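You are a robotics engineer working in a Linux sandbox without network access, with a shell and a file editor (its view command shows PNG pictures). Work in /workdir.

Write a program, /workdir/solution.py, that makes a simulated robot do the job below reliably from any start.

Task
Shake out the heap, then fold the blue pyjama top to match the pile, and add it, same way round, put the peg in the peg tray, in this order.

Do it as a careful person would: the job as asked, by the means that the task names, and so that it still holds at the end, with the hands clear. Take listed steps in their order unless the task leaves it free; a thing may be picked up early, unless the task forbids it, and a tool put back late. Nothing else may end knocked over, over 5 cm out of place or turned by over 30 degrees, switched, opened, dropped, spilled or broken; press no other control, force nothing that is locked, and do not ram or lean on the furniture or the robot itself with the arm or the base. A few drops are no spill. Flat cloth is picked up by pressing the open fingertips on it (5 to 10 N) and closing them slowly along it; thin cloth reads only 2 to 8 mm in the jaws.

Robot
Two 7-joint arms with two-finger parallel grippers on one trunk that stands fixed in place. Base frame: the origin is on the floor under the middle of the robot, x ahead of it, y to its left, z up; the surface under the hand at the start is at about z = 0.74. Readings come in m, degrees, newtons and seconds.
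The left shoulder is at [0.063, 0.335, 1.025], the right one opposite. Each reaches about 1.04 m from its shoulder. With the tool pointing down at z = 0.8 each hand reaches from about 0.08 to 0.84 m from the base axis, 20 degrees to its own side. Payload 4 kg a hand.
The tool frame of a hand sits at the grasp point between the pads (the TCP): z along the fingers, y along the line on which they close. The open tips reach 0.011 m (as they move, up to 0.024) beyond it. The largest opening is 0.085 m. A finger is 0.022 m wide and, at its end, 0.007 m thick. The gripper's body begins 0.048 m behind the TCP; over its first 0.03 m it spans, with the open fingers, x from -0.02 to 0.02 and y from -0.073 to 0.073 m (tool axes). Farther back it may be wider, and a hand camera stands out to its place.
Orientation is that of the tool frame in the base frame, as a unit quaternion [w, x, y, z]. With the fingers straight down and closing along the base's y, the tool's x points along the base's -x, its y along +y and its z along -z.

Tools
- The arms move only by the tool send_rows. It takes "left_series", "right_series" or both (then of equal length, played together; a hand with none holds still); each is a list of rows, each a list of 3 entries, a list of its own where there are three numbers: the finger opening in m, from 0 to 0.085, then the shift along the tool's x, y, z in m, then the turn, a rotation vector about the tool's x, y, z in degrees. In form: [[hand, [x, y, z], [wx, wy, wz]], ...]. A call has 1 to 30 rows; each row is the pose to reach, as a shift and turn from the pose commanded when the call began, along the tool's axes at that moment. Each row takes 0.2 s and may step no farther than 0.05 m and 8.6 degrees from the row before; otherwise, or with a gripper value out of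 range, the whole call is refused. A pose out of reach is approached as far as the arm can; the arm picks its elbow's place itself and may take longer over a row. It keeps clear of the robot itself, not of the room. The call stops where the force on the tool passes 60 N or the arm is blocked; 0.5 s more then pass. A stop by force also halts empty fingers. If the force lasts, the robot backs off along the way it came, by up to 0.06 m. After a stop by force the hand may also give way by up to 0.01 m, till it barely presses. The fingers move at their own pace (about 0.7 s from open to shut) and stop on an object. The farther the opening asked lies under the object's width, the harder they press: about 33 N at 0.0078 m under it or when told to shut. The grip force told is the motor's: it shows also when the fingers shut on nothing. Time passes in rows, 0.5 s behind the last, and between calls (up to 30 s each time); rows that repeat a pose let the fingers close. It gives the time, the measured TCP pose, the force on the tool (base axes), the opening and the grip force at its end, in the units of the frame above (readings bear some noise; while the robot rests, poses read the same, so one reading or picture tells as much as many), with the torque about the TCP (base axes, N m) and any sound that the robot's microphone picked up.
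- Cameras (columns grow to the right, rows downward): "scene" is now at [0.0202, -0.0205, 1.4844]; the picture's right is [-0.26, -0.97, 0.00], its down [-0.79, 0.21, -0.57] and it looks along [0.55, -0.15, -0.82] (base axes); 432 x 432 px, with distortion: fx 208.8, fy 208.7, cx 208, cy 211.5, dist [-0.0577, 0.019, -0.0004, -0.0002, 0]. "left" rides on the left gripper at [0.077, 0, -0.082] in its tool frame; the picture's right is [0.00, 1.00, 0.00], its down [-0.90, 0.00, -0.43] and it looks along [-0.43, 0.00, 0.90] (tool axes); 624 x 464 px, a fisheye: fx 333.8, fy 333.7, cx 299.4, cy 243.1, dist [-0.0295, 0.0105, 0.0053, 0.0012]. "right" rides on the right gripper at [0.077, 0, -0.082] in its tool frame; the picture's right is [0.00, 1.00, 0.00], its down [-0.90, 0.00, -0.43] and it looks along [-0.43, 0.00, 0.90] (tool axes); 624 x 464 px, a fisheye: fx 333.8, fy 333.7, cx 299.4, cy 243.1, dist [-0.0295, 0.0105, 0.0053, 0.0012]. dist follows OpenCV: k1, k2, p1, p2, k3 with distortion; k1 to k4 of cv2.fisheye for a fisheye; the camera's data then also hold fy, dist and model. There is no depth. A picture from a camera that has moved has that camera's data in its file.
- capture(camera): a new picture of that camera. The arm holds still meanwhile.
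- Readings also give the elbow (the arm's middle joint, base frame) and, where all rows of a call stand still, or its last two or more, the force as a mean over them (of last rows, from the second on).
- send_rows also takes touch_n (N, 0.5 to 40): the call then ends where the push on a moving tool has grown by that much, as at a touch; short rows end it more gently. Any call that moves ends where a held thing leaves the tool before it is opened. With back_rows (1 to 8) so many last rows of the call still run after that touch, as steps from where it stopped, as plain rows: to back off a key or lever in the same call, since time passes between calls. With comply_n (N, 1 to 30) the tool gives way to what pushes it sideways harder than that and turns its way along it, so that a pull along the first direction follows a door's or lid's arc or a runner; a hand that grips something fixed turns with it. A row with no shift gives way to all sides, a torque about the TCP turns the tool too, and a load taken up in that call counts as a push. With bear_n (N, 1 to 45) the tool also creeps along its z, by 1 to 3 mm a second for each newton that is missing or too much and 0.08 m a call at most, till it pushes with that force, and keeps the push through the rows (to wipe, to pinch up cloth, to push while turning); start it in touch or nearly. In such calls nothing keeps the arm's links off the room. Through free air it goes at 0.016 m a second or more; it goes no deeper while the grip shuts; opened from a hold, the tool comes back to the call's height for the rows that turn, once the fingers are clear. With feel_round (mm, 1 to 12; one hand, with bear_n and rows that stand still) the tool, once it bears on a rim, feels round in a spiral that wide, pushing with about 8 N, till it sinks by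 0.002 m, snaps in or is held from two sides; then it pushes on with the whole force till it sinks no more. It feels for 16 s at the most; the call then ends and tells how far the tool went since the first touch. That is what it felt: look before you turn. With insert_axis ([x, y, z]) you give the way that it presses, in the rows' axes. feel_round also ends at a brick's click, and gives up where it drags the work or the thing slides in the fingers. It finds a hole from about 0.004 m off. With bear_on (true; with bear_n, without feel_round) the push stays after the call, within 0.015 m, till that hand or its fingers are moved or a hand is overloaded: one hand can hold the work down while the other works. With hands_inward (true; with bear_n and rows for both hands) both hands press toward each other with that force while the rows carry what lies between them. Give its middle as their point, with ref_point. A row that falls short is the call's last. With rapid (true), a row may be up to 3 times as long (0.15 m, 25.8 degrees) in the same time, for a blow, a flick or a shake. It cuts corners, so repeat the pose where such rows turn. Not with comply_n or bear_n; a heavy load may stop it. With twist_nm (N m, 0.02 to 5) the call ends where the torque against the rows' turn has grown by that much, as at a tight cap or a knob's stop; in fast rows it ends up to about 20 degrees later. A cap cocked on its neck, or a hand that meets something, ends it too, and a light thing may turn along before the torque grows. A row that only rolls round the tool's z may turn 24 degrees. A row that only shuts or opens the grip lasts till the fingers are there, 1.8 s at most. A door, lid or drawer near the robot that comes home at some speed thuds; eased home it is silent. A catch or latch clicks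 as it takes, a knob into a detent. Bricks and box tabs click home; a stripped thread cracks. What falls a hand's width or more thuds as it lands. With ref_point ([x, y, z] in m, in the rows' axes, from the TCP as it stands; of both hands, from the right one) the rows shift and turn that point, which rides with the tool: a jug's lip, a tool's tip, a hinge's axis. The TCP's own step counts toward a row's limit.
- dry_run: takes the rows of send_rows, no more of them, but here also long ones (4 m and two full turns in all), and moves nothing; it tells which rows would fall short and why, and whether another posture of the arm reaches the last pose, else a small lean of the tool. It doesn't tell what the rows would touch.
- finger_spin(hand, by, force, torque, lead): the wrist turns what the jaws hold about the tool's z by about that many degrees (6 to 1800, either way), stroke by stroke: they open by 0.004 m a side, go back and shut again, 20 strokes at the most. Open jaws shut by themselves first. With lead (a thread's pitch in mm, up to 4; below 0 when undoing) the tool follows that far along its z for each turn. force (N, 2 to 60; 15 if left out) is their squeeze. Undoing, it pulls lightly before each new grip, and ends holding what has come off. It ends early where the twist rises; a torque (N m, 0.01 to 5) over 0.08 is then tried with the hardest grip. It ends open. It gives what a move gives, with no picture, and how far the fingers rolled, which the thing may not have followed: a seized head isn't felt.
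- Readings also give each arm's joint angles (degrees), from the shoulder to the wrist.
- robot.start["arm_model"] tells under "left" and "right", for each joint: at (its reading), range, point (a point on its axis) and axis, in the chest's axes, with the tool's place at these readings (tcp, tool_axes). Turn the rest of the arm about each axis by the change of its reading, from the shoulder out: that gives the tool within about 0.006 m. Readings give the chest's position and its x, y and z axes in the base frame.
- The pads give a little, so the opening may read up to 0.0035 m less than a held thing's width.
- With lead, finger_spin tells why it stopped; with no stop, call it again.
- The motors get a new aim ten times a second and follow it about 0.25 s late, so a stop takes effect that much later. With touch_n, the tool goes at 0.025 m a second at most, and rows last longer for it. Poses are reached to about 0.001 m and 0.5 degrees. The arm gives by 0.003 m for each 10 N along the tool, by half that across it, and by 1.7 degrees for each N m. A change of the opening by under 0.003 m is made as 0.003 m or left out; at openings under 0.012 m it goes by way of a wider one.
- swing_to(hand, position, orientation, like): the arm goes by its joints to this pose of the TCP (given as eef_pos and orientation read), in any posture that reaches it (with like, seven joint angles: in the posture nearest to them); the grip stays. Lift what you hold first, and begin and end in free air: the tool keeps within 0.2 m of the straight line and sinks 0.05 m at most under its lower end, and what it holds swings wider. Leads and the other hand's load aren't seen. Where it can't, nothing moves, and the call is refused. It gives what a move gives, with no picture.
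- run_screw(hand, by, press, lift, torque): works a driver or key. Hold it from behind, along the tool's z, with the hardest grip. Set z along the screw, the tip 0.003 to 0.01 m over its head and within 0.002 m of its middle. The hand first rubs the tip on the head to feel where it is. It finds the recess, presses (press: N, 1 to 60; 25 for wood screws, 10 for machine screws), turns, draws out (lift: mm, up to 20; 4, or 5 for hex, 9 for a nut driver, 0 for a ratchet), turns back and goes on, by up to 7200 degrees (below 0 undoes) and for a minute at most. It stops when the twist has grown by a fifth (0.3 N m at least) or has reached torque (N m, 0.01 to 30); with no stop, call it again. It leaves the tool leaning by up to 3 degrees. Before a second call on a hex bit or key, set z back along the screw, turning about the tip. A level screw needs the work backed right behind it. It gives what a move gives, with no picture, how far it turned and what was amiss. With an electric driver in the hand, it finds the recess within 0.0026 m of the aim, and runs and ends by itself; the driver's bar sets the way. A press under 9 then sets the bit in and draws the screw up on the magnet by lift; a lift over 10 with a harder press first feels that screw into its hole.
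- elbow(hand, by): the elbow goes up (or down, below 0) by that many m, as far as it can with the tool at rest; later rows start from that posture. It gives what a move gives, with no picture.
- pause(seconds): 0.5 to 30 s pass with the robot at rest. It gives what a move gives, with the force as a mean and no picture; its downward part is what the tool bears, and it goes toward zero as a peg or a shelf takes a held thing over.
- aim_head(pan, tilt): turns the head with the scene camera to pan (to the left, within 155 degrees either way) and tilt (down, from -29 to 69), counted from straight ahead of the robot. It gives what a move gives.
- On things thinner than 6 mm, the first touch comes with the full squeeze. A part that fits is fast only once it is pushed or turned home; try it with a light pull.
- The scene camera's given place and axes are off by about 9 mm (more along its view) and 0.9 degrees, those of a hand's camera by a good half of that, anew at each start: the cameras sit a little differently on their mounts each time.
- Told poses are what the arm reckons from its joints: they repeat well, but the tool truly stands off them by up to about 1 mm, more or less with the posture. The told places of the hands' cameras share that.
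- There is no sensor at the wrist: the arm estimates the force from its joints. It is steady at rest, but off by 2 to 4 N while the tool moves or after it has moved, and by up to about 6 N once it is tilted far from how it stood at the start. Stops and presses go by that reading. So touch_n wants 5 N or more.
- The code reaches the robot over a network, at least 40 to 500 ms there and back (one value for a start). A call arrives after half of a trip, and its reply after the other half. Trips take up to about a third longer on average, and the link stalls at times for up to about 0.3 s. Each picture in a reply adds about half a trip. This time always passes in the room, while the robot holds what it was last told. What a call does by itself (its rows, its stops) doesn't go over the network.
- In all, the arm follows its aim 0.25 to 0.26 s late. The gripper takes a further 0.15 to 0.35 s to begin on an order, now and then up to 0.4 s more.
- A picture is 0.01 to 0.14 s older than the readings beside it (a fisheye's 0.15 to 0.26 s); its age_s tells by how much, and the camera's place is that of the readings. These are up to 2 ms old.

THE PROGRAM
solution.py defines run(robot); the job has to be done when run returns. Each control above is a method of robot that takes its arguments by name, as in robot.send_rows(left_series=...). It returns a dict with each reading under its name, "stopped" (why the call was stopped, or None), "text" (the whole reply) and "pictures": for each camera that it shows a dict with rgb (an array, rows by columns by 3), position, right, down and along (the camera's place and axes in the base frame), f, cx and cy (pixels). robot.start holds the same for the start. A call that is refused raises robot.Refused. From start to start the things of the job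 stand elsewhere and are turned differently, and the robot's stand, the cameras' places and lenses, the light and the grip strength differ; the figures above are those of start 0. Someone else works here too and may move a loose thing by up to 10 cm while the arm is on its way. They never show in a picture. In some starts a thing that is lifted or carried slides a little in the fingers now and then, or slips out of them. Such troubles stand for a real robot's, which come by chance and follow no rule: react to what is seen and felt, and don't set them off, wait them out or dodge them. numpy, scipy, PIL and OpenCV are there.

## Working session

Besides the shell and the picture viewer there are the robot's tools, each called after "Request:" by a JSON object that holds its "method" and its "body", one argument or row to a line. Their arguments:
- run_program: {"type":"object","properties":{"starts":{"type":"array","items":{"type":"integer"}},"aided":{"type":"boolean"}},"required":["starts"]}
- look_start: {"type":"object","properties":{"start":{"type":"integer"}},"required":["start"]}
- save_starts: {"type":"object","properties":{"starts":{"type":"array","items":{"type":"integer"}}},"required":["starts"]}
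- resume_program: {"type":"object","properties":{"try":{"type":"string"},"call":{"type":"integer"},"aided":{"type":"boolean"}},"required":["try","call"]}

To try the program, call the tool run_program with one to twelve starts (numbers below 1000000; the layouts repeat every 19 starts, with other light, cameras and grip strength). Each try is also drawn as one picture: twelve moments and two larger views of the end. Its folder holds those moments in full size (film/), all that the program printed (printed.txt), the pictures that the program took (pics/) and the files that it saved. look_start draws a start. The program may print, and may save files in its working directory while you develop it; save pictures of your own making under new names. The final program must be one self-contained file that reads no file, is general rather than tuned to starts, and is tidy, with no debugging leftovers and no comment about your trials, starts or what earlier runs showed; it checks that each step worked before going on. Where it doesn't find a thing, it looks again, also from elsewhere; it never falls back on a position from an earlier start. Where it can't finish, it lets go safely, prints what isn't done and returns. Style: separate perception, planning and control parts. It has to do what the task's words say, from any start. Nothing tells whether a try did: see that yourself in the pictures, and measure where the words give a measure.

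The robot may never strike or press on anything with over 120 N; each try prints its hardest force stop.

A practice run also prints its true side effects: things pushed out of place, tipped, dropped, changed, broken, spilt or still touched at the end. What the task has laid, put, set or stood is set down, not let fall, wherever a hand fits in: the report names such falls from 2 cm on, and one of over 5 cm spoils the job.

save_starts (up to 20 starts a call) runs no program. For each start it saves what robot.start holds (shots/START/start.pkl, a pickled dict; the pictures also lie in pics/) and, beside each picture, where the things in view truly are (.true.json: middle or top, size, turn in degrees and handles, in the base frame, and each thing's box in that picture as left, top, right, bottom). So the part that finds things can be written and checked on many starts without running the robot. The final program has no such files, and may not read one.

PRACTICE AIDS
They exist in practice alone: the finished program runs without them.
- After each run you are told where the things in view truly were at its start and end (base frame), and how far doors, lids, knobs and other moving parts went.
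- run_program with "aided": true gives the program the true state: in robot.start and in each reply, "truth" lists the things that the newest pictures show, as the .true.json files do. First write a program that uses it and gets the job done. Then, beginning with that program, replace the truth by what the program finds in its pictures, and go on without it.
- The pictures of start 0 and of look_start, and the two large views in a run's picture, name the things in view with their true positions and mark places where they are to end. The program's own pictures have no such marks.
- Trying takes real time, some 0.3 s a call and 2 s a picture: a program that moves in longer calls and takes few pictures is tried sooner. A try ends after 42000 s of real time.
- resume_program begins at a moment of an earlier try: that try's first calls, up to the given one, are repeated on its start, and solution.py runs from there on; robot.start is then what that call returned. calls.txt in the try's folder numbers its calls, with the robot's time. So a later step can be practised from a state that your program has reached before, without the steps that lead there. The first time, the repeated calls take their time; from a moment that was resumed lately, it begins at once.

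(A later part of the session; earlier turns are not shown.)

```bash
cd /workdir && cat src/b_perception.py | head -420
```

```text
# ------------------------------------------------------------------------------------ perception

CELL, GRID, CORNER = 0.002, (500, 750), np.array([1.05, 0.7])
GRID_XY = CORNER - np.indices(GRID).transpose(1, 2, 0) * CELL

# What a thing looks like: a test on its red and blue (see View), its least and largest area, its outline's height.
Looks = namedtuple('Looks', 'test least most height')
LOOKS = {'top': Looks(lambda red, blue: (blue - red > 0.42) & (blue > -0.28 * red), 0.006, 0.3, 0.004),
         'pile': Looks(lambda red, blue: (blue < -0.2) & (red < -0.3 * blue) & (red > -0.3), 0.006, 0.1, 0.04),
         'peg': Looks(lambda red, blue: (red > 0.35) & (blue > -0.2), 0.0002, 0.003, 0.012),
         'tray': Looks(lambda red, blue: (red < -0.6) & (np.abs(blue) < -0.28 * red), 0.002, 0.03, 0.03),
         'print': Looks(lambda red, blue: (blue < -0.12) & (red < 0.05), 0.0001, 0.005, 0.004)}

Pile = namedtuple('Pile', 'frame size height patch')    # u points to the collar


def sample(grid, xy):
    """Values of a table map at points of the base frame."""
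    cells = np.moveaxis((CORNER - np.asarray(xy)) / CELL, -1, 0)
    values = ndimage.map_coordinates(grid, cells.reshape(2, -1), float, order=1, mode='nearest')
    return values.reshape(cells.shape[1:])


def distance_to(mask):
    return cv2.distanceTransform((~mask).astype(np.uint8), cv2.DIST_L2, cv2.DIST_MASK_PRECISE).clip(0, 1000) * CELL


def project(camera, points):
    """Pixels at which a fisheye camera shows points."""
    x, y, z = np.moveaxis((points - camera['position']) @ camera['axes'].T, -1, 0)
    radius = np.hypot(x, y) + 1e-9
    angle = np.arctan2(radius, z)
    scale = angle * (1 + sum(k * angle ** (2 * n + 2) for n, k in enumerate(camera['dist']))) / radius
    return np.stack([camera['f'] * x * scale + camera['cx'], camera['fy'] * y * scale + camera['cy']], -1)


def clear_pixels(camera, position, rotation, opening):
    """The part of a hand camera's picture that the lens covers and the gripper leaves free."""
    clear = np.zeros(camera['rgb'].shape[:2], np.uint8)
    cv2.circle(clear, (round(camera['cx']), round(camera['cy'])), round(camera['f']), 1, -1)
    clear[:3] = clear[-3:] = clear[:, :3] = clear[:, -3:] = 0
    finger = (-0.016, 0.016), (opening / 2 - 0.006, opening / 2 + 0.014), (-0.035, 0.028 - 0.14 * opening)
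    linkage = (-0.02, 0.022), (opening / 4, 0.08), (-0.06, -0.018)
    body = (-0.03, 0.03), (0.0, 0.04), (-0.07, -0.04)
    for (xs, ys, zs), side in product((finger, linkage, body), (1, -1)):
        pixels = project(camera, position + rotation.apply(list(product(xs, side * np.linspace(*ys, 4), zs))))
        cv2.fillConvexPoly(clear, cv2.convexHull(pixels.astype(np.int32)), 0)
    return clear


def remounted(camera, error):
    """The camera's data with a shift and a turn along its own axes put right."""
    return {**camera, 'position': camera['position'] + error[:3] @ camera['axes'],
            'axes': Rotation.from_rotvec(error[3:]).as_matrix() @ camera['axes']}


class View:
    """A picture redrawn as a map of the level plane at a height."""

    def __init__(self, camera, height):
        self.camera, self.height = camera, height
        pixels = project(camera, np.dstack([GRID_XY, np.full(GRID, TABLE_Z + height)])).astype(np.float32)
        self.rgb = cv2.remap(camera['rgb'], pixels, None, cv2.INTER_LINEAR)
        self.seen = cv2.remap(camera['clear'], pixels, None, cv2.INTER_NEAREST) > 0
        red, green, blue = np.log(cv2.GaussianBlur(self.rgb.astype(np.float32), (0, 0), 0.8) + 4).transpose(2, 0, 1)
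        red, blue = red - green, blue - green
        table = self.seen & (np.abs(red - 0.07) < 0.2) & (np.abs(blue + 0.1) < 0.22)
        table &= length(GRID_XY - camera['position'][:2]) < 0.45
        if table.sum() < 500:
            raise Failed('the camera does not show the table')
        table &= green >= np.percentile(green[table], 60)
        # Brightness and colour as log ratios to the table top, which cancels the light's cast.
        self.light, self.red, self.blue = (c - np.median(c[table]) for c in (green, red, blue))

    def colour(self, name):
        mask = LOOKS[name].test(self.red, self.blue) & self.seen & (self.light > -2.3)
        gap = 9 if name == 'peg' else 3    # the peg's spring parts its colour in two
        return cv2.morphologyEx(cv2.medianBlur(mask.astype(np.uint8), 3), cv2.MORPH_CLOSE, np.ones((gap, gap))) > 0

    def find(self, name):
        """The largest patch that looks like the thing, or None."""
        contours = cv2.findContours(self.colour(name).astype(np.uint8), cv2.RETR_EXTERNAL, cv2.CHAIN_APPROX_NONE)[0]
        contours = [c for c in contours if LOOKS[name].least < cv2.contourArea(c) * CELL ** 2 < LOOKS[name].most]
        return Patch(self, max(contours, key=cv2.contourArea)) if contours else None

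    def still_shows(self, name, patch):
        """Whether a thing lies where an earlier view had it, as far as this view reaches."""
        now = self.colour(name)
        return now.sum() > 0.2 * len(patch.points) and (patch.distance[now] < 0.007).mean() > 0.9

    def table_edge(self):
        """Points along the near edge of the table; none if it does not show."""
        usable = distance_to(~self.seen) > 0.01
        drop = -np.gradient(cv2.GaussianBlur(np.exp(self.light), (0, 0), 1.5), axis=0) * usable
        share = (ndimage.maximum_filter1d(drop, 7, axis=0) > 0.03).sum(1) / np.maximum(usable.sum(1), 120)
        if share[:-16].max() < 0.7:
            return np.zeros((0, 2))
        first = np.argmax(share > 0.7)
        band = drop[first:first + 14]
        columns = np.flatnonzero(band.max(0) > 0.03)
        rows = first + band.argmax(0)[columns]
        before, peak, after = (drop[rows + k, columns] for k in (-1, 0, 1))
        rows = rows + np.clip(0.5 * (before - after) / (before - 2 * peak + after - 1e-9), -1, 1)
        points = CORNER - np.c_[rows, columns] * CELL
        return points[np.abs(points[:, 0] - np.median(points[:, 0])) < 0.004]

    def sharp_outlines(self):
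        """Where things with long, crisp outlines stand; shadows are softer."""
        slope = np.hypot(*np.gradient(cv2.GaussianBlur(self.light, (0, 0), 1.0)))
        crisp = slope - cv2.GaussianBlur(slope, (0, 0), 4) > 0.012
        labels, _ = ndimage.label(crisp & (distance_to(~self.seen) > 0.01), np.ones((3, 3)))
        return (np.bincount(labels.ravel())[labels] > 80) & (labels > 0)


class Patch:
    """The area that one thing covers in a view. Its outline runs anticlockwise in steps of CELL."""

    def __init__(self, view, contour):
        self.view = view
        self.mask = cv2.drawContours(np.zeros(GRID, np.uint8), [contour], -1, 1, -1) > 0
        line = ndimage.gaussian_filter1d(CORNER - contour[:, 0, ::-1] * CELL, 1.2, axis=0, mode='wrap')
        self.outline = spaced(np.vstack([line, line[:1]]), CELL)[:-1]
        self.points = GRID_XY[self.mask]
        self.middle = self.points.mean(0)
        self.area = len(self.points) * CELL ** 2
        self.distance = distance_to(self.mask) - distance_to(~self.mask)
        self.cut_off = GRID_XY[~view.seen & (self.distance < 0.005)]
        self.whole = not len(self.cut_off)

    def better_viewpoint(self):
        """The middle of the patch, reckoning with more of it where the view cuts it off."""
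        middle = (self.outline.min(0) + self.outline.max(0)) / 2
        return middle if self.whole else middle + 0.04 * unit(heading(self.cut_off.mean(0) - middle))

    def rectangle(self, angle=None):
        """Frame and size of the smallest rectangle round the patch; u lies nearest to angle, or along the long side."""
        middle, size, turned = cv2.minAreaRect(self.outline.astype(np.float32))
        angle = turned + 90 * (size[1] > size[0]) if angle is None else angle + wrapped(turned - angle, 90)
        frame = Frame(*middle, angle)
        return frame, np.ptp(frame.local(self.outline), axis=0) + CELL

    def span(self, frame, axis, at):
        """Least and greatest other coordinate of the patch where its u (axis 0) or w (axis 1) has a value."""
        local = frame.local(self.points)
        across = local[np.abs(local[:, axis] - at) < 0.007, 1 - axis]
        if not len(across):
            raise Failed('the top does not lie as it should')
        return np.array([across.min(), across.max()])

    def nearest(self, xy):
        return self.outline[length(self.outline - xy).argmin()]

    def inside(self, xy, radius):
        """Middle of the part of the patch that lies round a point of its outline."""
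        return self.points[length(self.points - xy) < radius].mean(0)

    def tips(self, widest):
        """Indices of the outline's outward corners that are sharper than widest."""
        back, ahead = (np.roll(self.outline, k, 0) - self.outline for k in (15, -15))
        angles = ndimage.gaussian_filter1d((heading(back.T) - heading(ahead.T)) % 360, 1, mode='wrap')
        return np.flatnonzero((angles == ndimage.minimum_filter1d(angles, 17, mode='wrap')) & (angles < widest))

    def stitched(self):
        """For each point of the outline, whether a dark line of stitches runs just inside it."""
        inward = unit(heading((np.roll(self.outline, -6, 0) - np.roll(self.outline, 6, 0)).T) + 90).T
        light = sample(self.view.light, self.outline[:, None] + inward[:, None] * np.arange(0.005, 0.028, 0.001)[:, None])
        light = ndimage.uniform_filter1d(light, 15, axis=0, mode='wrap')
        return (np.minimum(light[:, :-10], light[:, 10:]) - light[:, 5:-5]).max(1) > 0.03

    def shows_print(self):
        """Whether the yellow moon on the top's front shows."""
        within = distance_to(self.distance > 0.04) > 0.043
        return (self.view.colour('print') & within).sum() * CELL ** 2 > LOOKS['print'].least


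def mount_error(cameras, name):
    """How a hand camera truly sits on its mount.

    All pictures must agree on the table's edge, and the last two, taken from one point half a turn
    apart, also on the middle of a thing.
    """
    def seen_anew(camera, error, xy, height):
        rays = (np.c_[xy, np.full(len(xy), TABLE_Z + height)] - camera['position']) @ camera['axes'].T
        camera = remounted(camera, error)
        rays = rays @ camera['axes']
        return (camera['position'] + rays * (TABLE_Z + height - camera['position'][2]) / rays[:, 2:])[:, :2]

    def misfits(error):
        parts = [error / [0.005, 0.005, 0.01, 0.007, 0.007, 0.005]]
        if edges:
            x = np.concatenate([seen_anew(camera, error, points, 0)[:, 0] for camera, points in edges])
            parts.append((x - x.mean()) / 0.002)
        if all(patch and patch.whole for patch in pair):
            first, second = (seen_anew(p.view.camera, error, p.middle[None], p.view.height)[0] for p in pair)
            parts.append((first - second) / 0.0005)
        return np.concatenate(parts)

    edges = [(camera, View(camera, 0).table_edge()) for camera in cameras]
    edges = [(camera, points[::len(points) // 12]) for camera, points in edges if len(points) > 50]
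    pair = [View(camera, LOOKS[name].height).find(name) for camera in cameras[-2:]]
    return optimize.least_squares(misfits, np.zeros(6), x_scale=0.01, loss='soft_l1').x


def outline_height(first, second):
    """The height at which two views from different places agree on the middle of a thing."""
    slopes = [(p.view.camera['position'][:2] - p.middle) / (p.view.camera['position'][2] - TABLE_Z - p.view.height)
              for p in (first, second)]
    closing = slopes[0] - slopes[1]
    return first.view.height + (second.middle - first.middle) @ closing / (closing @ closing)


def read_pile(patch):
    """The pile's rectangle; its collar is at the end with the darker seams."""
    frame, size = patch.rectangle()
    seams = np.abs(patch.view.light - cv2.GaussianBlur(patch.view.light, (0, 0), 3))
    spots = np.array(list(product(np.linspace(0.2, 0.38, 20), np.linspace(-0.25, 0.25, 30)))) * size
    ahead, behind = (sample(seams, frame.world(spots * end)).mean() for end in (1, -1))
    frame = Frame(*frame.origin, wrapped(frame.angle + 180 * (behind > ahead)))
    return Pile(frame, size, patch.view.height + 0.01, patch)


class Lie:
    """How the top lies: its cut is put over it where most of their outlines, and the stitches along them, agree."""

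    def __init__(self, top):
        self.top = top
        cut, along, seams = [], [], []
        for (name, line), side in product(CUT.items(), (1, -1)):
            points = spaced(line, 0.009) @ (1, 1j * side)    # points and turns of the plane as complex numbers
            cut += list((points[1:] + points[:-1]) / 2)
            along += list(-side * np.diff(points) / abs(np.diff(points)))
            seams += [name in ('hem', 'cuff', 'collar')] * (len(points) - 1)
        cut, along, seams = np.array(cut), np.array(along), np.array(seams)
        outline = top.outline @ (1, 1j)
        ahead = np.exp(1j * np.angle(np.roll(outline, -5) - np.roll(outline, 5)))
        turns = ahead[::7, None] / along[::2]
        origins, turns = (outline[::7, None] - turns * cut[::2]).reshape(-1, 1), turns.reshape(-1, 1)

        gaps, near = self.nearest(outline, origins + turns * cut)
        agreement = np.exp(-(gaps / 0.012) ** 2) * np.maximum(0, (turns * along / ahead[near]).real) ** 4
        agreement *= np.where(top.stitched()[near], np.where(seams, 2, 0.3), np.where(seams, 0.5, 1))
        local = (outline[::7] - origins) / turns
        gaps, near = self.nearest(cut, local)
        beyond = np.clip(gaps / 0.04 - 0.4, 0, 1) * (((local - cut[near]) / along[near]).imag < 0)
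        best = np.argmax(agreement.sum(1) - 1.5 * beyond.sum(1))
        self.frame = Frame(origins[best, 0].real, origins[best, 0].imag, np.degrees(np.angle(turns[best, 0])))

    @staticmethod
    def nearest(points, queries):
        return cKDTree(np.c_[points.real, points.imag]).query(np.stack([queries.real, queries.imag], -1))

    def corner(self, name, side):
        """The outline's point nearest to where a corner of the cut belongs, and how far from there it is."""
        place = self.frame.world(np.multiply(CORNERS[name], (1, side)))
        return self.top.nearest(place), length(self.top.nearest(place) - place)

    def shows(self, name, side, within):
        """The share of an edge of the cut that lies on the outline."""
        return (np.abs(sample(self.top.distance, self.frame.world(spaced(CUT[name], 0.01) * (1, side)))) < within).mean()


def fit_body(top, guess, folded=0):
    """Fit the cut closely, but for the sleeves and a side that is folded in. Gives its frame and how well its worst part fits."""
    def gaps(pose, points):
        shear, stretch = pose[3:]
        return sample(top.distance, Frame(*pose[:3]).world(points @ [[1 + stretch, 0], [shear, 1]]))

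    lines = CUT['hem'], CUT['side'], CUT['shoulder'] + CUT['collar']
    parts = [spaced(line, step) * (1, side) for line, step in zip(lines, (0.01, 0.012, 0.004)) for side in (1, -1)]
    parts = [part[part[:, 1] * folded < 0.07] for part in parts]
    start, units, points = np.r_[guess.origin, guess.angle, 0, 0], np.array([0.01, 0.01, 3, 0.03, 0.02]), np.vstack(parts)
    pose = start + units * optimize.least_squares(lambda change: np.r_[gaps(start + units * change, points), 0.005 * change[3:]],
                                                  np.zeros(5), loss='soft_l1', f_scale=0.005).x
    return Frame(*pose[:3]), min((np.abs(gaps(pose, part)) < 0.015).mean() for part in parts if len(part)) * (pose[4] > -0.07)


def outer_tips(top):
    """Corners of the outline, those that stick out most first."""
    tips = top.outline[top.tips(120)]
    return sorted(tips if len(tips) else top.outline, key=lambda tip: -length(tip - top.middle))


def neckline(top, frame, size):
    """Where on a packet the curved seam of the collar has its lowest point (u, w), and how dark it is."""
    darkness = cv2.GaussianBlur(top.view.light, (0, 0), 3) - top.view.light
    across = np.linspace(-0.05, 0.05, 31)
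    seam = np.c_[0.07 - np.sqrt(0.07 ** 2 - across ** 2), across]
    places = np.array(list(product(size[0] / 2 - np.arange(0.035, 0.11, 0.002), np.arange(-0.04, 0.041, 0.002))))
    scores = sample(darkness * (top.distance < -0.008), frame.world(places[:, None] + seam)).clip(-0.1, 0.1).mean(1)
    return places[scores.argmax()], scores.max()


def is_square(top, angle, pile):
    """Whether a packet has straight edges and the pile's size."""
    frame, size = top.rectangle(angle)
    sides = np.abs([top.span(frame, 0, u) for u in np.linspace(-0.4, 0.35, 16) * size[0]])
    return np.abs(size - pile.size).max() < 0.024 and top.area > 0.84 * size.prod() and (sides - np.median(sides, 0)).max() < 0.014


def is_neat(top, pile):
    """Whether the packet on the pile is square and shows its front, with the collar in the middle of its end."""
    frame, size = top.rectangle(pile.frame.angle)
    (u, w), darkness = neckline(top, frame, size)
    return is_square(top, frame.angle, pile) and top.shows_print() and darkness > 0.025 and abs(w) < 0.015 and u > size[0] / 2 - 0.088
```

```bash
cd /workdir && cat src/c_planning.py
```

```text
# -------------------------------------------------------------------------------------- planning

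# Where a hand's fingertips go: its pinch, then the points it carries to, with the turn about the vertical at each.
# The jaws close along heading closing, give or take play. A rigid load keeps the lean that it was taken with.
# Over the way's last four legs the fingers are tilted by the rotation vector tilt.
Way = namedtuple('Way', 'points turns closing play rigid tilt', defaults=[False, np.zeros(3)])
# The tool's poses for a way (first over the pinch, last over the end) and the posture to begin in.
Route = namedtuple('Route', 'poses posture')
# What the top is taken by, and the points of its outline there; for the hem and the shoulders, the left hand's first.
Hold = namedtuple('Hold', 'kind points')


def fingers_down(yaw, lean=0.0):
    """Tool rotation(s): the jaws close along heading yaw + 90 and lean about that line."""
    yaw, lean = np.broadcast_arrays(yaw, lean)
    return Rotation.from_euler('ZY', np.stack([yaw, 180 + lean], -1), degrees=True)


def camera_pose(xy, height, yaw, pitch=0.0):
    """Tool pose that holds the hand camera over a point, with that point in the free part of the picture."""
    rotation = Rotation.from_euler('y', -pitch, degrees=True) * fingers_down(yaw, 11)
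    return above(xy, height) - rotation.apply(CAMERA), rotation


class Arm:
    """Kinematic model of one arm; every method works on a batch of postures."""

    RADII = np.array([0.05] * 3 + [0.07] + [0.05] * 4 + [0.055] + [0.045] * 3 + [0.03] * 2 + [0.02, 0.03, 0.04])
    TIP_BALL = 14
    COMFORT = np.array([30, 30, 30, 12, 40, 14, 25])    # joint margins below which a posture costs
    REACH = 0.3, 0.675                                  # easy distances of the wrist from the shoulder

    def __init__(self, start, hand):
        model = start['arm_model'][hand]
        chest, axes = np.array(start['chest position']), np.array(start['chest axes']).T
        self.side = SIDE[hand]
        self.rest = np.array(model['at'])
        self.low, self.high = np.array(model['range']).T
        self.low[3], self.high[3], self.low[5] = 18, self.high[3] + 4, -5    # no straight elbow or wrist
        self.points = np.array(model['point']) @ axes.T + chest
        self.axes = np.array(model['axis']) @ axes.T
        self.axes /= length(self.axes)[:, None]
        self.tcp = axes @ model['tcp'] + chest
        self.tool = axes @ np.array(model['tool_axes']).T
        self.shoulder = self.points[1]
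        self.hand_length = length(self.tcp - self.points[5]) + TIP

    def forward(self, joints):
        """TCP, tool axes, joint places and joint axes."""
        turn, shift = np.tile(np.eye(3), (len(joints), 1, 1)), np.zeros((len(joints), 3))
        points, axes = [], []
        for angles, point, axis in zip(np.radians(joints - self.rest).T, self.points, self.axes):
            points.append(turn @ point + shift)
            axes.append(turn @ axis)
            turn = turn @ Rotation.from_rotvec(angles[:, None] * axis).as_matrix()
            shift = points[-1] - turn @ point
        return turn @ self.tcp + shift, turn @ self.tool, np.stack(points, 1), np.stack(axes, 1)

    def follow(self, joints, position, rotation, steps=2):
        """Postures that the arm takes when it goes to nearby poses with the least joint motion."""
        for _ in range(steps):
            tcp, tool, points, axes = self.forward(joints)
            error = np.hstack([position - tcp, 0.3 * (rotation * Rotation.from_matrix(tool).inv()).as_rotvec()])
            rates = np.concatenate([np.cross(axes, tcp[:, None] - points), 0.3 * axes], 2)
            step = (rates @ np.linalg.solve(rates.transpose(0, 2, 1) @ rates + 2e-4 * np.eye(6), error[..., None]))[..., 0]
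            joints = joints + np.degrees(step) / np.maximum(1, 2 * np.abs(step).max(1))[:, None]
        return joints

    def posture(self, position, rotation, swivel):
        """Elbow-up postures for poses, with the elbow swung outward by swivel degrees."""
        bearing = heading((position - self.shoulder).T)
        yaw = heading(rotation.apply([0, 1, 0]).T) - 90
        roll = -self.side * wrapped(yaw - bearing - 180)
        joints = np.tile([0.0, 30, 0, 85, 0, 65, 0], (len(position), 1))
        joints[:, 0], joints[:, 2], joints[:, 4] = -self.side * bearing - 0.9 * swivel, -1.1 * swivel, 0.6 * swivel
        joints[:, 6] = np.clip(roll - 0.3 * swivel, -160, 160)
        return self.follow(joints, position, rotation, 12)

    def balls(self, joints):
        """Middles of the balls (of RADII) that stand for the links, the gripper and its camera."""
        tcp, tool, points, _ = self.forward(joints)
        x, y, z = tool.transpose(2, 0, 1)
        shoulder, elbow, wrist = points[:, 1], points[:, 3], points[:, 5]
        return np.stack([shoulder + (elbow - shoulder) * t for t in (0.4, 0.6, 0.8, 1)]
                        + [elbow + (wrist - elbow) * t for t in (0.2, 0.4, 0.6, 0.8, 1)]
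                        + [tcp - z * back for back in (0.24, 0.17, 0.11)]
                        + [tcp - z * 0.06 + y * out for out in (-0.03, 0.03)]
                        + [tcp, tcp - z * 0.09 + x * 0.077, tcp - z * 0.17 + x * 0.05], 1)

    def within_reach(self, tip, rotation):
        """The rotations, leant to or from the shoulder as little as lets the fingertips reach a point."""
        leans = np.array(sorted(range(-39, 72, 3), key=abs))
        tilts = Rotation.from_rotvec(leans[:, None] * np.r_[unit(heading(tip - self.shoulder) - 90), 0], degrees=True)
        wrists = tip - self.hand_length * np.einsum('lij,nj->nli', tilts.as_matrix(), rotation.apply(UP))
        distances = length(wrists - self.shoulder)
        return tilts[np.abs(distances - distances.clip(*self.REACH)).argmin(1)] * rotation

    def vantage(self, xy, height, yaw=None, pitch=20):
        """A camera pose over a point, or as near to it as the arm easily reaches."""
        for share in np.arange(0, 0.8, 0.02):
            pose = camera_pose(xy + share * (self.shoulder[:2] - xy), height, 180 - 90 * self.side if yaw is None else yaw, pitch)
            if length(pose[0] - pose[1].apply(UP) * (self.hand_length - TIP) - self.shoulder) < self.REACH[1]:
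                break
        return pose


class Room:
    """What stands on the table, and the free lane in front of the robot in which the top is folded."""

    def __init__(self, edge, outlines, top, pile):
        self.edge, self.pile = edge, pile
        self.others = distance_to(outlines & (GRID_XY[..., 0] > edge + 0.03) & (top.distance > 0.06) & (pile.patch.distance > 0.08))
        cut = np.vstack([spaced(line, 0.02) * (1, side) for line in CUT.values() for side in (1, -1)])
        self.lane = max(np.arange(-0.1, 0.225, 0.01),
                        key=lambda y: min(self.clearance(Frame(edge + 0.46, y, 180).world(cut)).min(), 0.025) - 0.1 * abs(y - 0.03))
        self.hem_x = max(0.7, edge + 0.455)

    def clearance(self, xy):
        """Distance from the other things and from the board under the pile."""
        return np.minimum(sample(self.others, xy) + 0.01, sample(self.pile.patch.distance, xy) - 0.035)

    def support(self, xy):
        """Height of what cloth lies on at a point."""
        return self.pile.height if sample(self.pile.patch.distance, [xy])[0] < 0.012 else 0.0

    def spot(self, x, gap=0.0):
        """The point at x nearest to the lane round which hands that far apart come down freely."""
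        def cost(y):
            return abs(y - self.lane) + 5 * np.maximum(0, 0.04 - self.clearance([(x, y - gap / 2), (x, y + gap / 2)])).sum()

        return np.array([x, min(self.lane + np.arange(-0.1, 0.11, 0.01), key=cost)])

    def gaps(self, balls):
        """Free space round the balls of an arm; things of unknown height count as 0.1 tall."""
        heights = balls[..., 2] - TABLE_Z
        over_table = heights + (np.arange(len(Arm.RADII)) == Arm.TIP_BALL)
        return np.minimum.reduce([over_table, np.maximum(sample(self.others, balls[..., :2]) - 0.01, heights - 0.1),
                                  np.maximum(sample(self.pile.patch.distance, balls[..., :2]), heights - self.pile.height)]) - Arm.RADII


class Planner:
    """Chooses how the hands are held along their ways: clear of joint limits, the room and each other."""

    Option = namedtuple('Option', 'cost balls route')

    def __init__(self, arms, room):
        self.arms, self.room = arms, room

    def options(self, hand, way):
        """The cheapest routes for one hand."""
        arm = self.arms[hand]
        offsets = [yaw for yaw in range(0, 360, 30) if abs(wrapped(yaw, 180)) <= way.play]
        leans = [(0, 1)] + list(product((-36, -24, -12, 12, 24, 36), (1,) if way.rigid else (1, 0)))
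        offset, lean, kept, swivel = np.array([(o, *l, s) for o, l, s in product(offsets, leans, (0, 25, 50))], float).T
        points = [way.points[0] + 0.17 * UP, *way.points, way.points[-1] + 0.17 * UP]
        poses = []
        for index, (point, turn) in enumerate(zip(points, [0, *way.turns, way.turns[-1]])):
            tilt = Rotation.from_rotvec(way.tilt * np.clip(1 + (index - len(way.points)) / 4, 0, 1), degrees=True)
            rotation = tilt * fingers_down(way.closing - 90 + offset + turn, lean * kept if index > 1 else lean)
            if index in (0, len(points) - 1) or (index > 1 and not way.rigid):
                rotation = arm.within_reach(point, rotation)
            lowest_edge = 0.011 * np.abs(rotation.apply([1, 0, 0])[:, 2:])
            poses.append((point - TIP * rotation.apply(UP) + lowest_edge * UP, rotation))
        postures = joints = arm.posture(*poses[0], swivel)
        strain, balls = 0, []
        for (start, first), (end, last) in zip(poses, poses[1:]):
            for t in (0.3, 0.65, 1):
                position = start + (end - start) * t
                joints = arm.follow(joints, position, first * Rotation.from_rotvec((first.inv() * last).as_rotvec() * t))
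                balls.append(arm.balls(joints))
                margins = np.minimum(joints - arm.low, arm.high - joints)
                strain = np.maximum(strain, (np.maximum(0, 1 - margins / arm.COMFORT) ** 2).sum(1)
                                    + 300 * np.maximum(0, length(balls[-1][:, arm.TIP_BALL] - position) - 0.002))
        balls = np.stack(balls, 1).astype(np.float32)
        costs = (strain + np.maximum(0, 0.6 - self.room.gaps(balls).min((1, 2)) / 0.025) ** 2 + swivel / 400
                 + (lean / 45) ** 2 + (lean / 35) ** 4 * (way.play < 90) + (wrapped(offset, 180) / max(way.play, 1)) ** 2 * (0.5 if way.play < 90 else 0.1))
        return [self.Option(costs[i], balls[i], Route([(p[i], r[int(i)]) for p, r in poses], postures[i]))
                for i in np.argsort(costs)[:48]]

    def cheapest(self, ways):
        """Cost and routes for the ways of one hand or of both."""
        options = {hand: self.options(hand, way) for hand, way in ways.items()}
        best, routes = np.inf, None
        for choice in sorted(product(*options.values()), key=lambda choice: sum(option.cost for option in choice)):
            cost = sum(option.cost for option in choice)
            if cost > best:
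                break
            if len(choice) == 2:
                gap = (length(choice[0].balls[:, :, None] - choice[1].balls[:, None]) - Arm.RADII[:, None] - Arm.RADII).min()
                cost += 1.5 * max(0, 1 - gap / 0.05) ** 2
            if cost < best:
                best, routes = cost, {hand: option.route for hand, option in zip(options, choice)}
        return best, routes

    def routes(self, alternatives, limit=6):
        """Routes per hand for the cheapest of some sets of ways."""
        cost, routes = min(map(self.cheapest, alternatives), key=lambda plan: plan[0], default=(np.inf, None))
        if cost > limit:
            raise Failed('the arms cannot reach there')
        return routes


def ready_to_fold(room, lie, least_fit):
    """The top's frame if it lies flat on its front in the lane, collar toward the robot; else None."""
    body, fit = fit_body(lie.top, lie.frame)
    placed = abs(wrapped(body.angle - 180)) < 20 and length(body.origin - (room.hem_x, room.lane)) < 0.09
    return body if placed and fit > least_fit and not lie.top.shows_print() else None


def open_edges(lie):
    """The holds by an edge of the top whose both ends lie open, the most promising first.

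    An edge that hung free lies flat, so each of them opens the next: a side, the shoulders, the hem.
    """
    if lie.top.area < 0.07:
        return []
    sides = (1, -1) if lie.top.shows_print() else (-1, 1)    # of the left and the right hand, to lay the top on its front
    (hems, hem_gaps), (shoulders, shoulder_gaps), (cuffs, cuff_gaps) = (
        zip(*(lie.corner(name, side) for side in sides)) for name in ('hem', 'shoulder', 'cuff'))
    hem_open = (max(hem_gaps) < 0.052 and length(hems[0] - hems[1]) > 0.245
                and np.abs(sample(lie.top.distance, spaced(hems, 0.01))).max() < 0.025)
    by_hem = [Hold('hem', hems)] if hem_open else []
    by_shoulders = [Hold('shoulders', shoulders)] if max(shoulder_gaps) < 0.075 and length(shoulders[0] - shoulders[1]) > 0.2 else []
    by_side = [Hold('side', (hems[i], cuffs[i])) for i in np.argsort(np.add(hem_gaps, cuff_gaps))
               if hem_gaps[i] < 0.04 and cuff_gaps[i] < 0.07 and lie.shows('side', sides[i], 0.02) > 0.6]
    if hem_open and abs(turn_to_face(hems)) > 125:
        return by_side + [Hold('hem', hems[::-1])] + by_shoulders
    return by_hem + (by_shoulders + by_side if max(shoulder_gaps) < 0.03 else by_side + by_shoulders)


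def turn_to_face(points):
    """The turn that brings the first of two points to the left of the second."""
    return wrapped(90 - heading(points[0] - points[1]))


def possible_holds(room, lie, done):
    """The holds to shake the top out by, best first; done lists the kinds that were used before."""
    top = lie.top
    if room.support(top.middle) and top.shows_print():    # a packet that is to be folded anew
        corners = room.pile.frame.world(room.pile.size * [(0.5, 0.45), (0.5, -0.45)])
        return [Hold('shoulders', [top.nearest(corner) for corner in corners])] + [Hold('tip', [tip]) for tip in outer_tips(top)]
    repeated = [kind for kind in done[-1:] if kind == 'side' or done[-2:] == [kind] * 2]
    holds = [hold for hold in open_edges(lie) if hold.kind not in repeated] if 'tip' in done[-11:] else []
    ends = top.outline[top.outline[:, 0].argmin()], max(outer_tips(top), key=lambda tip: tip[0])
    if done[-1:] == ['tip']:
        return holds + [Hold('ends', ends)] * bool(length(ends[0] - ends[1]) > 0.36) + [Hold('tip', ends[1:]), Hold('tip', ends[:1])]
    return holds + [Hold('tip', [tip]) for tip in outer_tips(top)]


def pair_ways(grips, closing, play, stations, **manner):
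    """Ways for two hands that hold cloth between them; a station is (middle, turn, gap, height)."""
    across = heading(grips['left'] - grips['right'])
    return {hand: Way([grips[hand]] + [above(middle + SIDE[hand] * gap / 2 * unit(across + turn), height)
                                       for middle, turn, gap, height in stations],
                      [0] + [station[1] for station in stations], closing, play, **manner) for hand in HANDS}


def raising(grips, goal, gap):
    """Three stations that lift the cloth clear to a goal, where the hands are side by side."""
    middle, line = (grips['left'] + grips['right'])[:2] / 2, grips['left'] - grips['right']
    turn = turn_to_face([grips[hand] for hand in HANDS])
    return [(0.9 * middle + 0.1 * goal, 0.1 * turn, min(gap, length(line)), 0.19),
            (0.45 * middle + 0.55 * goal, 0.55 * turn, gap, 0.38), (goal, turn, gap, 0.5)]


def grip_at(room, xy, height):
    return above(xy, room.support(xy) + height)


def ways_by_one_tip(room, top, hold):
    """Lift the top by a tip and drag it out toward the robot."""
    grip = top.inside(hold.points[0], 0.045)
    hang = room.spot(room.edge + 0.28)
    points = [grip_at(room, grip, 0.012), above(0.7 * grip + 0.3 * hang, 0.27), above(hang, 0.57)]
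    points += [above(room.spot(room.edge + x), height) for x, height in ((0.56, 0.46), (0.4, 0.25), (0.08, 0.015))]
    return [{hand: Way(points, [0] * len(points), heading(grip - hold.points[0]), 90)} for hand in HANDS]


def ways_by_two_points(room, top, hold):
    """Lift the top by two points, stretch it and lay it out toward the robot."""
    orders = [order for order in (hold.points, hold.points[::-1]) if abs(turn_to_face(order)) < 125]
    alternatives = []
    for order in orders[:1 if hold.kind == 'shoulders' else 2]:
        grips = {hand: grip_at(room, top.inside(point, 0.045), 0.008) for hand, point in zip(HANDS, order)}
        line = grips['left'] - grips['right']
        widest = 0.48 if hold.kind == 'ends' else min(length(line) + 0.07, 0.48)
        aside = (0, 0.02 * (1 if order is hold.points else -1) * (hold.kind == 'side'))    # the collar lies beyond the cuff
        stations = raising(grips, room.spot(room.edge + 0.3), min(length(line), 0.4) - 0.015)
        hang, turn = stations[-1][:2]
        stations += [(hang, turn, widest, 0.5), (room.spot(room.edge + 0.55) + aside, turn, widest, 0.39),
                     (room.spot(room.edge + 0.37) + aside, turn, widest, 0.23), (room.spot(room.edge + 0.1, widest) + aside, turn, widest, 0.013)]
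        alternatives.append(pair_ways(grips, heading(line) + 90, 90, stations))
    return alternatives


def ways_by_hem(room, top, hold):
    """Lift the top by its hem and lay it down away from the robot."""
    grips = {hand: grip_at(room, top.inside(point, 0.05), 0.005) for hand, point in zip(HANDS, hold.points)}
    line = grips['left'] - grips['right']
    gap = np.clip(0.255, length(line), length(line) + 0.026) + 0.004    # draws the wrinkles out of the hem
    stations = raising(grips, np.array([room.hem_x - 0.42, room.lane]), gap)
    stations += [(np.array([room.hem_x - back, room.lane]), stations[-1][1], gap, height)
                 for back, height in ((0.45, 0.44), (0.27, 0.31), (0.0, 0.012))]
    return [pair_ways(grips, heading(line) + 90, 60, stations)]


def plan_shake(planner, lie, done):
    """The best hold that the arms can reach, with their routes."""
    holds = possible_holds(planner.room, lie, done)
    for limit, hold in product((2.5, 6), holds):
        ways = {'tip': ways_by_one_tip, 'hem': ways_by_hem}.get(hold.kind, ways_by_two_points)
        with suppress(Failed):
            return hold.kind, planner.routes(ways(planner.room, lie.top, hold), limit)
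    raise Failed('the arms cannot reach the top')


def tipping(direction, degrees):
    """The tilt that lets the fingertips trail a hand going in a direction, so that the edge they hold falls flat."""
    return degrees * np.r_[unit(direction + 90), 0]


def fold_way(start, direction, travel, heights, play, tilt):
    """An arc from a pinch to a release."""
    points = [above(start + unit(direction) * travel * (1 - np.cos(t * np.pi)) / 2,
                    np.interp(t, (0, 1), heights) + 0.4 * travel * np.sin(t * np.pi)) for t in (0, 0.25, 0.5, 0.75, 1)]
    return Way(points, [0] * len(points), direction, play, tilt=tipping(direction, tilt))


def ways_to_fold_side(room, top, body, side):
    """Fold a side in at half the pile's width, by the hem's corner and the sleeve's tip."""
    inset = EDGE_PINCH[1]
    uw = body.local(top.points) * (1, side)
    outermost = uw[np.argmax(np.where(uw[:, 0] > 0.26, uw @ (0.3, 1), -1))]
    sleeve = uw[length(uw - outermost) < 0.04, 0].mean().clip(0.29, 0.35)
    ways = []
    for u, tuck, release, play in ((0.028, TAPER, 0.02, 30), (sleeve, 0, 0.028, 60)):
        w = (side * top.span(body, 0, u)).max() - inset
        w -= np.clip(0.03 - room.clearance([body.world((u, side * w))])[0], 0, 0.04)
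        travel = min(2 * (w - inset), w + 0.2) - room.pile.size[1] + 2 * tuck    # closing the jaws draws some cloth in
        if travel < 0.02:
            raise Failed('the top is too narrow to fold')
        ways.append(fold_way(body.world((u, side * w)), body.angle - 90 * side, travel, (0.004, release), play, 43))
    return [dict(zip(HANDS, order)) for order in (ways, ways[::-1])]


def end_grips(top, frame, inward, sideways):
    """Places (u, w) near both corners of the end from which u runs, by the hand that is nearer."""
    start = frame.local(top.outline)[:, 0].min()
    across = top.span(frame, 0, start + 0.035) + (sideways, -sideways)
    hands = HANDS if abs(wrapped(frame.angle)) > 90 else HANDS[::-1]
    return {hand: np.array([top.span(frame, 1, w)[0] + inward, w]) for hand, w in zip(hands, across)}


def ways_to_fold_in_half(top, body):
    """Bring the hem up along the middle of the strip, to just short of the collar."""
    hem, chest = (body.world((u, top.span(body, 0, u).mean())) for u in (0.035, 0.33))
    strip = Frame(*hem, heading(chest - hem))
    end = strip.local(top.outline)[:, 0].max() - 0.048
    return [{hand: fold_way(strip.world(grip), strip.angle, end - grip[0], (0.007, 0.03), 30, 25)
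             for hand, grip in end_grips(top, strip, DEEP_PINCH[1], 0.022).items()}]


def ways_to_pile(room, top, packet, size, aim):
    """Lift the packet by its fold, set its collar on the pile and lay the rest down front up, at aim in the pile's frame."""
    pile = room.pile
    grips = {hand: grip_at(room, packet.world(grip), 0.015) for hand, grip in end_grips(top, packet, 0.012, 0.028).items()}
    middle, gap = (grips['left'] + grips['right'])[:2] / 2, length(grips['left'] - grips['right'])
    turn, hang, ahead = wrapped(pile.frame.angle - packet.angle, 180), size[0] - 0.032, unit(packet.angle)
    end = 0.028 - size[0] / 2
    stations = [(middle + 0.05 * ahead, 0, gap, room.support(middle) + 0.12), (middle + 0.12 * ahead, 0, gap, pile.height + hang + 0.04)]
    stations += [(pile.frame.world(aim + (u, 0)), turn, gap, pile.height + height) for u, height in
                 ((0.123, hang + 0.04), (0.103, hang - 0.005), (0.013, 0.62 * hang), (end + 0.03, 0.05), (end, 0.018))]
    return [pair_ways(grips, packet.angle, 30, stations, tilt=tipping(pile.frame.angle + 180, 30))]


def ways_for_peg(peg, tray):
    """Take the peg across its middle and bring it low over the tray's rim, to lie along the tray."""
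    start, goal = peg.rectangle()[0], tray.rectangle()[0]
    points = [above(start.origin, 0.003), above(start.origin, 0.075), above(goal.origin, 0.075), above(goal.origin, 0.003)]
    turn = wrapped(goal.angle - start.angle, 180)
    return [{hand: Way(points, [0, 0, by, by], start.angle + 90, 0, rigid=True)}
            for hand in HANDS for by in (turn, turn - np.copysign(180, turn))]
```

```bash
cd /workdir && cat src/d_control.py
```

```text
# --------------------------------------------------------------------------------------- control

class Hands:
    """Moves the hands through poses of the base frame and takes their cameras' pictures."""

    def __init__(self, robot):
        self.robot, self.reading = robot, robot.start
        self.arms = {hand: Arm(robot.start, hand) for hand in HANDS}
        self.aim = {hand: self.measured(hand) for hand in HANDS}
        self.opening = {hand: min(self.width(hand), OPEN) for hand in HANDS}
        self.mount_error = {hand: np.zeros(6) for hand in HANDS}

    def call(self, tool, **arguments):
        try:
            reply = getattr(self.robot, tool)(**arguments)
        except self.robot.Refused as refusal:
            raise Failed(f'{tool} was refused: {refusal}') from None
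        self.reading = {**self.reading, **reply}
        return reply

    def measured(self, hand):
        return (np.array(self.reading[hand + '_eef_pos']),
                Rotation.from_quat(np.roll(self.reading[hand + '_orientation'], -1)))

    def fingertips(self, hand):
        position, rotation = self.measured(hand)
        return position + TIP * rotation.apply(UP)

    def width(self, hand):
        return self.reading[hand + '_gripper_width']

    def holds(self, hand):
        return self.opening[hand] == 0 and 0.001 < self.width(hand) < 0.028

    def is_at(self, hand, pose, near=0.003, turned=1.0):
        position, rotation = self.measured(hand)
        return length(position - pose[0]) < near and np.degrees((rotation.inv() * pose[1]).magnitude()) < turned

    def picture(self, hand):
        camera = dict(self.call('capture', camera=hand)['pictures'][hand])
        camera['position'] = np.array(camera['position'])
        camera['axes'] = np.array([camera[name] for name in ('right', 'down', 'along')])
        camera['clear'] = clear_pixels(camera, *self.measured(hand), self.width(hand))
        return remounted(camera, self.mount_error[hand])

    def swing(self, hand, pose, posture=None):
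        """Take an empty hand through free air to a pose."""
        position, rotation = pose
        if posture is None:
            if self.is_at(hand, pose):
                return
            posture = self.arms[hand].posture(position[None], Rotation.concatenate([rotation]), np.array([10.0]))[0]
        self.call('swing_to', hand=hand, position=position.tolist(),
                  orientation=np.roll(rotation.as_quat(), 1).tolist(), like=posture.tolist())
        self.aim[hand] = self.measured(hand)
        if not self.is_at(hand, pose, 0.01, 3):
            raise Failed(f'the {hand} arm was stopped on its way')

    def rest_pose(self, hand):
        return self.arms[hand].vantage(np.array([0.42, 0.4 * SIDE[hand]]), 0.5, pitch=10)

    def go(self, goals):
        """Swing the hands to (pose, posture) goals; a hand without one rests at its side. If one is in the way, it gives room."""
        rests = [(hand, (self.rest_pose(hand), None)) for hand in HANDS]
        idle = [rest for rest in rests if rest[0] not in goals]
        busy = sorted(goals.items(), key=lambda goal: -goal[1][0][0][0])
        orders = [idle + busy, busy[::-1] + idle, rests + busy, rests[::-1] + busy[::-1]]
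        for order in orders:
            try:
                for hand, goal in order:
                    self.swing(hand, *goal)
                return
            except Failed:
                if order is orders[-1]:
                    raise

    def look_from(self, hand, pose):
        self.go({hand: (pose, None)})
        self.set_opening({hand: OPEN})
        return self.picture(hand)

    def send(self, rows, **options):
        """Play rows of (position, rotation, opening) per hand. Returns whether they ran to their end."""
        for first in range(0, len(next(iter(rows.values()))), 30):
            parts = {hand: series[first:first + 30] for hand, series in rows.items()}
            arguments = {}
            for hand, part in parts.items():
                origin, back = self.aim[hand][0], self.aim[hand][1].inv()
                arguments[hand + '_series'] = [
                    [float(opening), back.apply(position - origin).tolist(), (back * rotation).as_rotvec(degrees=True).tolist()]
                    for position, rotation, opening in part]
            stopped = self.call('send_rows', **arguments, **options)['stopped']
            arrived = not stopped
            for hand, part in parts.items():
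                position, rotation, self.opening[hand] = part[-1]
                if 'bear_n' in options and not stopped:
                    push = rotation.apply(UP)
                    self.aim[hand] = position + push * ((self.measured(hand)[0] - position) @ push + 0.002), rotation
                else:
                    arrived &= self.is_at(hand, part[-1], 0.025, 12)
                    self.aim[hand] = (position, rotation) if self.is_at(hand, part[-1]) and not stopped else self.measured(hand)
            if not arrived:
                return False
        return True

    def move(self, poses, step=0.045, opening=None, **options):
        """Take hands together in straight lines through their lists of poses."""
        rows = {hand: [] for hand in poses}
        last = {hand: self.aim[hand] for hand in poses}
        for goals in zip(*poses.values()):
            legs = {hand: (goal[0] - last[hand][0], (last[hand][1].inv() * goal[1]).as_rotvec())
                    for hand, goal in zip(poses, goals)}
            count = max(int(max(length(shift) / step, np.degrees(length(turn)) / 8)) + 1 for shift, turn in legs.values())
            for hand, (shift, turn) in legs.items():
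                rows[hand] += [(last[hand][0] + shift * t, last[hand][1] * Rotation.from_rotvec(turn * t),
                                self.opening[hand] if opening is None else opening) for t in np.arange(1, count + 1) / count]
            last = dict(zip(poses, goals))
        return self.send(rows, **options)

    def shift(self, shifts, **options):
        return self.move({hand: [(self.aim[hand][0] + by, self.aim[hand][1])] for hand, by in shifts.items()}, **options)

    def set_opening(self, openings):
        rows = {hand: [(*self.aim[hand], opening)] for hand, opening in openings.items() if abs(opening - self.opening[hand]) > 0.002}
        if rows:
            self.send(rows)

    def reach(self, routes, opening):
        self.set_opening(dict.fromkeys(routes, opening))
        self.go({hand: (route.poses[0], route.posture) for hand, route in routes.items()})

    def pinch(self, poses, opening):
        """Press the open fingertips on the cloth and close them slowly along it."""
        self.set_opening(dict.fromkeys(poses, opening))
        if not self.move({hand: [pose] for hand, pose in poses.items()}, step=0.03):
            raise Failed('a hand was stopped on its way down to the cloth')
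        self.send({hand: [(*self.aim[hand], opening * share) for share in (1, 1, 0.75, 0.5, 0.25, 0)] for hand in poses}, bear_n=7)

    def pick_up(self, routes, opening, step=0.045):
        """Pinch the cloth and begin to carry it. Where a hand has no hold, the cloth is put back and pinched anew."""
        self.reach(routes, opening)
        for wider in (0, 0.007, 0.014):
            self.pinch({hand: route.poses[1] for hand, route in routes.items() if not self.holds(hand)}, opening + wider)
            if all(map(self.holds, routes)):
                with suppress(Failed):
                    return self.carry(routes, 2, 3, step)
                self.move({hand: [(route.poses[1][0] + 0.01 * UP, route.poses[1][1])] for hand, route in routes.items()}, step)
            if all(map(self.holds, routes)):
                break
            self.shift({hand: 0.025 * UP for hand in routes if not self.holds(hand)})
        raise Failed('the cloth could not be picked up')

    def carry(self, routes, first, last=-1, step=0.045):
        """Follow a part of the routes with a load."""
        arrived = self.move({hand: route.poses[first:last] for hand, route in routes.items()}, step)
        self.check_hold(routes)
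        if not arrived:
            raise Failed('the hands were stopped with their load')

    def check_hold(self, hands):
        for hand in hands:
            if not self.holds(hand):
                raise Failed(f'the {hand} hand lost its hold')

    def shake(self, hands, stroke):
        self.send({hand: [(self.aim[hand][0] + np.multiply(stroke, out), self.aim[hand][1], 0) for out in (1, 1, 0, 0) * 2]
                   for hand in hands}, rapid=True)
        self.check_hold(hands)

    def stretch(self, routes, index):
        """Part the hands toward a pose of their routes till the cloth is taut. Gives routes that keep that gap."""
        self.move({hand: [route.poses[index]] for hand, route in routes.items()}, step=0.005, touch_n=5)
        self.check_hold(routes)
        return {hand: route._replace(poses=[(position + self.aim[hand][0] - route.poses[index][0], rotation)
                                            for position, rotation in route.poses]) for hand, route in routes.items()}

    def release(self, routes, opening=0.032, stroke=None):
        """Open, stroke the cloth's edge flat if asked, draw the fingers back along their length and rise."""
        self.set_opening(dict.fromkeys(routes, opening))
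        if stroke is not None:
            self.shift(dict.fromkeys(routes, np.r_[stroke, 0]), step=0.015)
        self.move({hand: [(self.aim[hand][0] - 0.035 * self.aim[hand][1].apply(UP), self.aim[hand][1]), route.poses[-1]]
                   for hand, route in routes.items()})

    def fold_over(self, routes, direction, opening):
        """Take an edge of the cloth and lay it over."""
        self.pick_up(routes, opening, step=0.025)
        self.carry(routes, 3, step=0.03)
        self.release(routes, 0.022, 0.012 * unit(direction))

    def raise_hand(self, hand, height):
        """Bring the fingertips straight up to a height, if they are lower."""
        rise = TABLE_Z + height - self.fingertips(hand)[2]
        if rise > 0.005:
            self.shift({hand: rise * UP})

    def lower_to(self, hand, tip):
        """Bring the fingertips to a point, with the fingers as upright as they reach."""
        rotation = fingers_down([heading(self.aim[hand][1].apply([0, 1, 0])) - 90])
        rotation = self.arms[hand].within_reach(tip, rotation)[0]
        return tip - TIP * rotation.apply(UP), rotation
```

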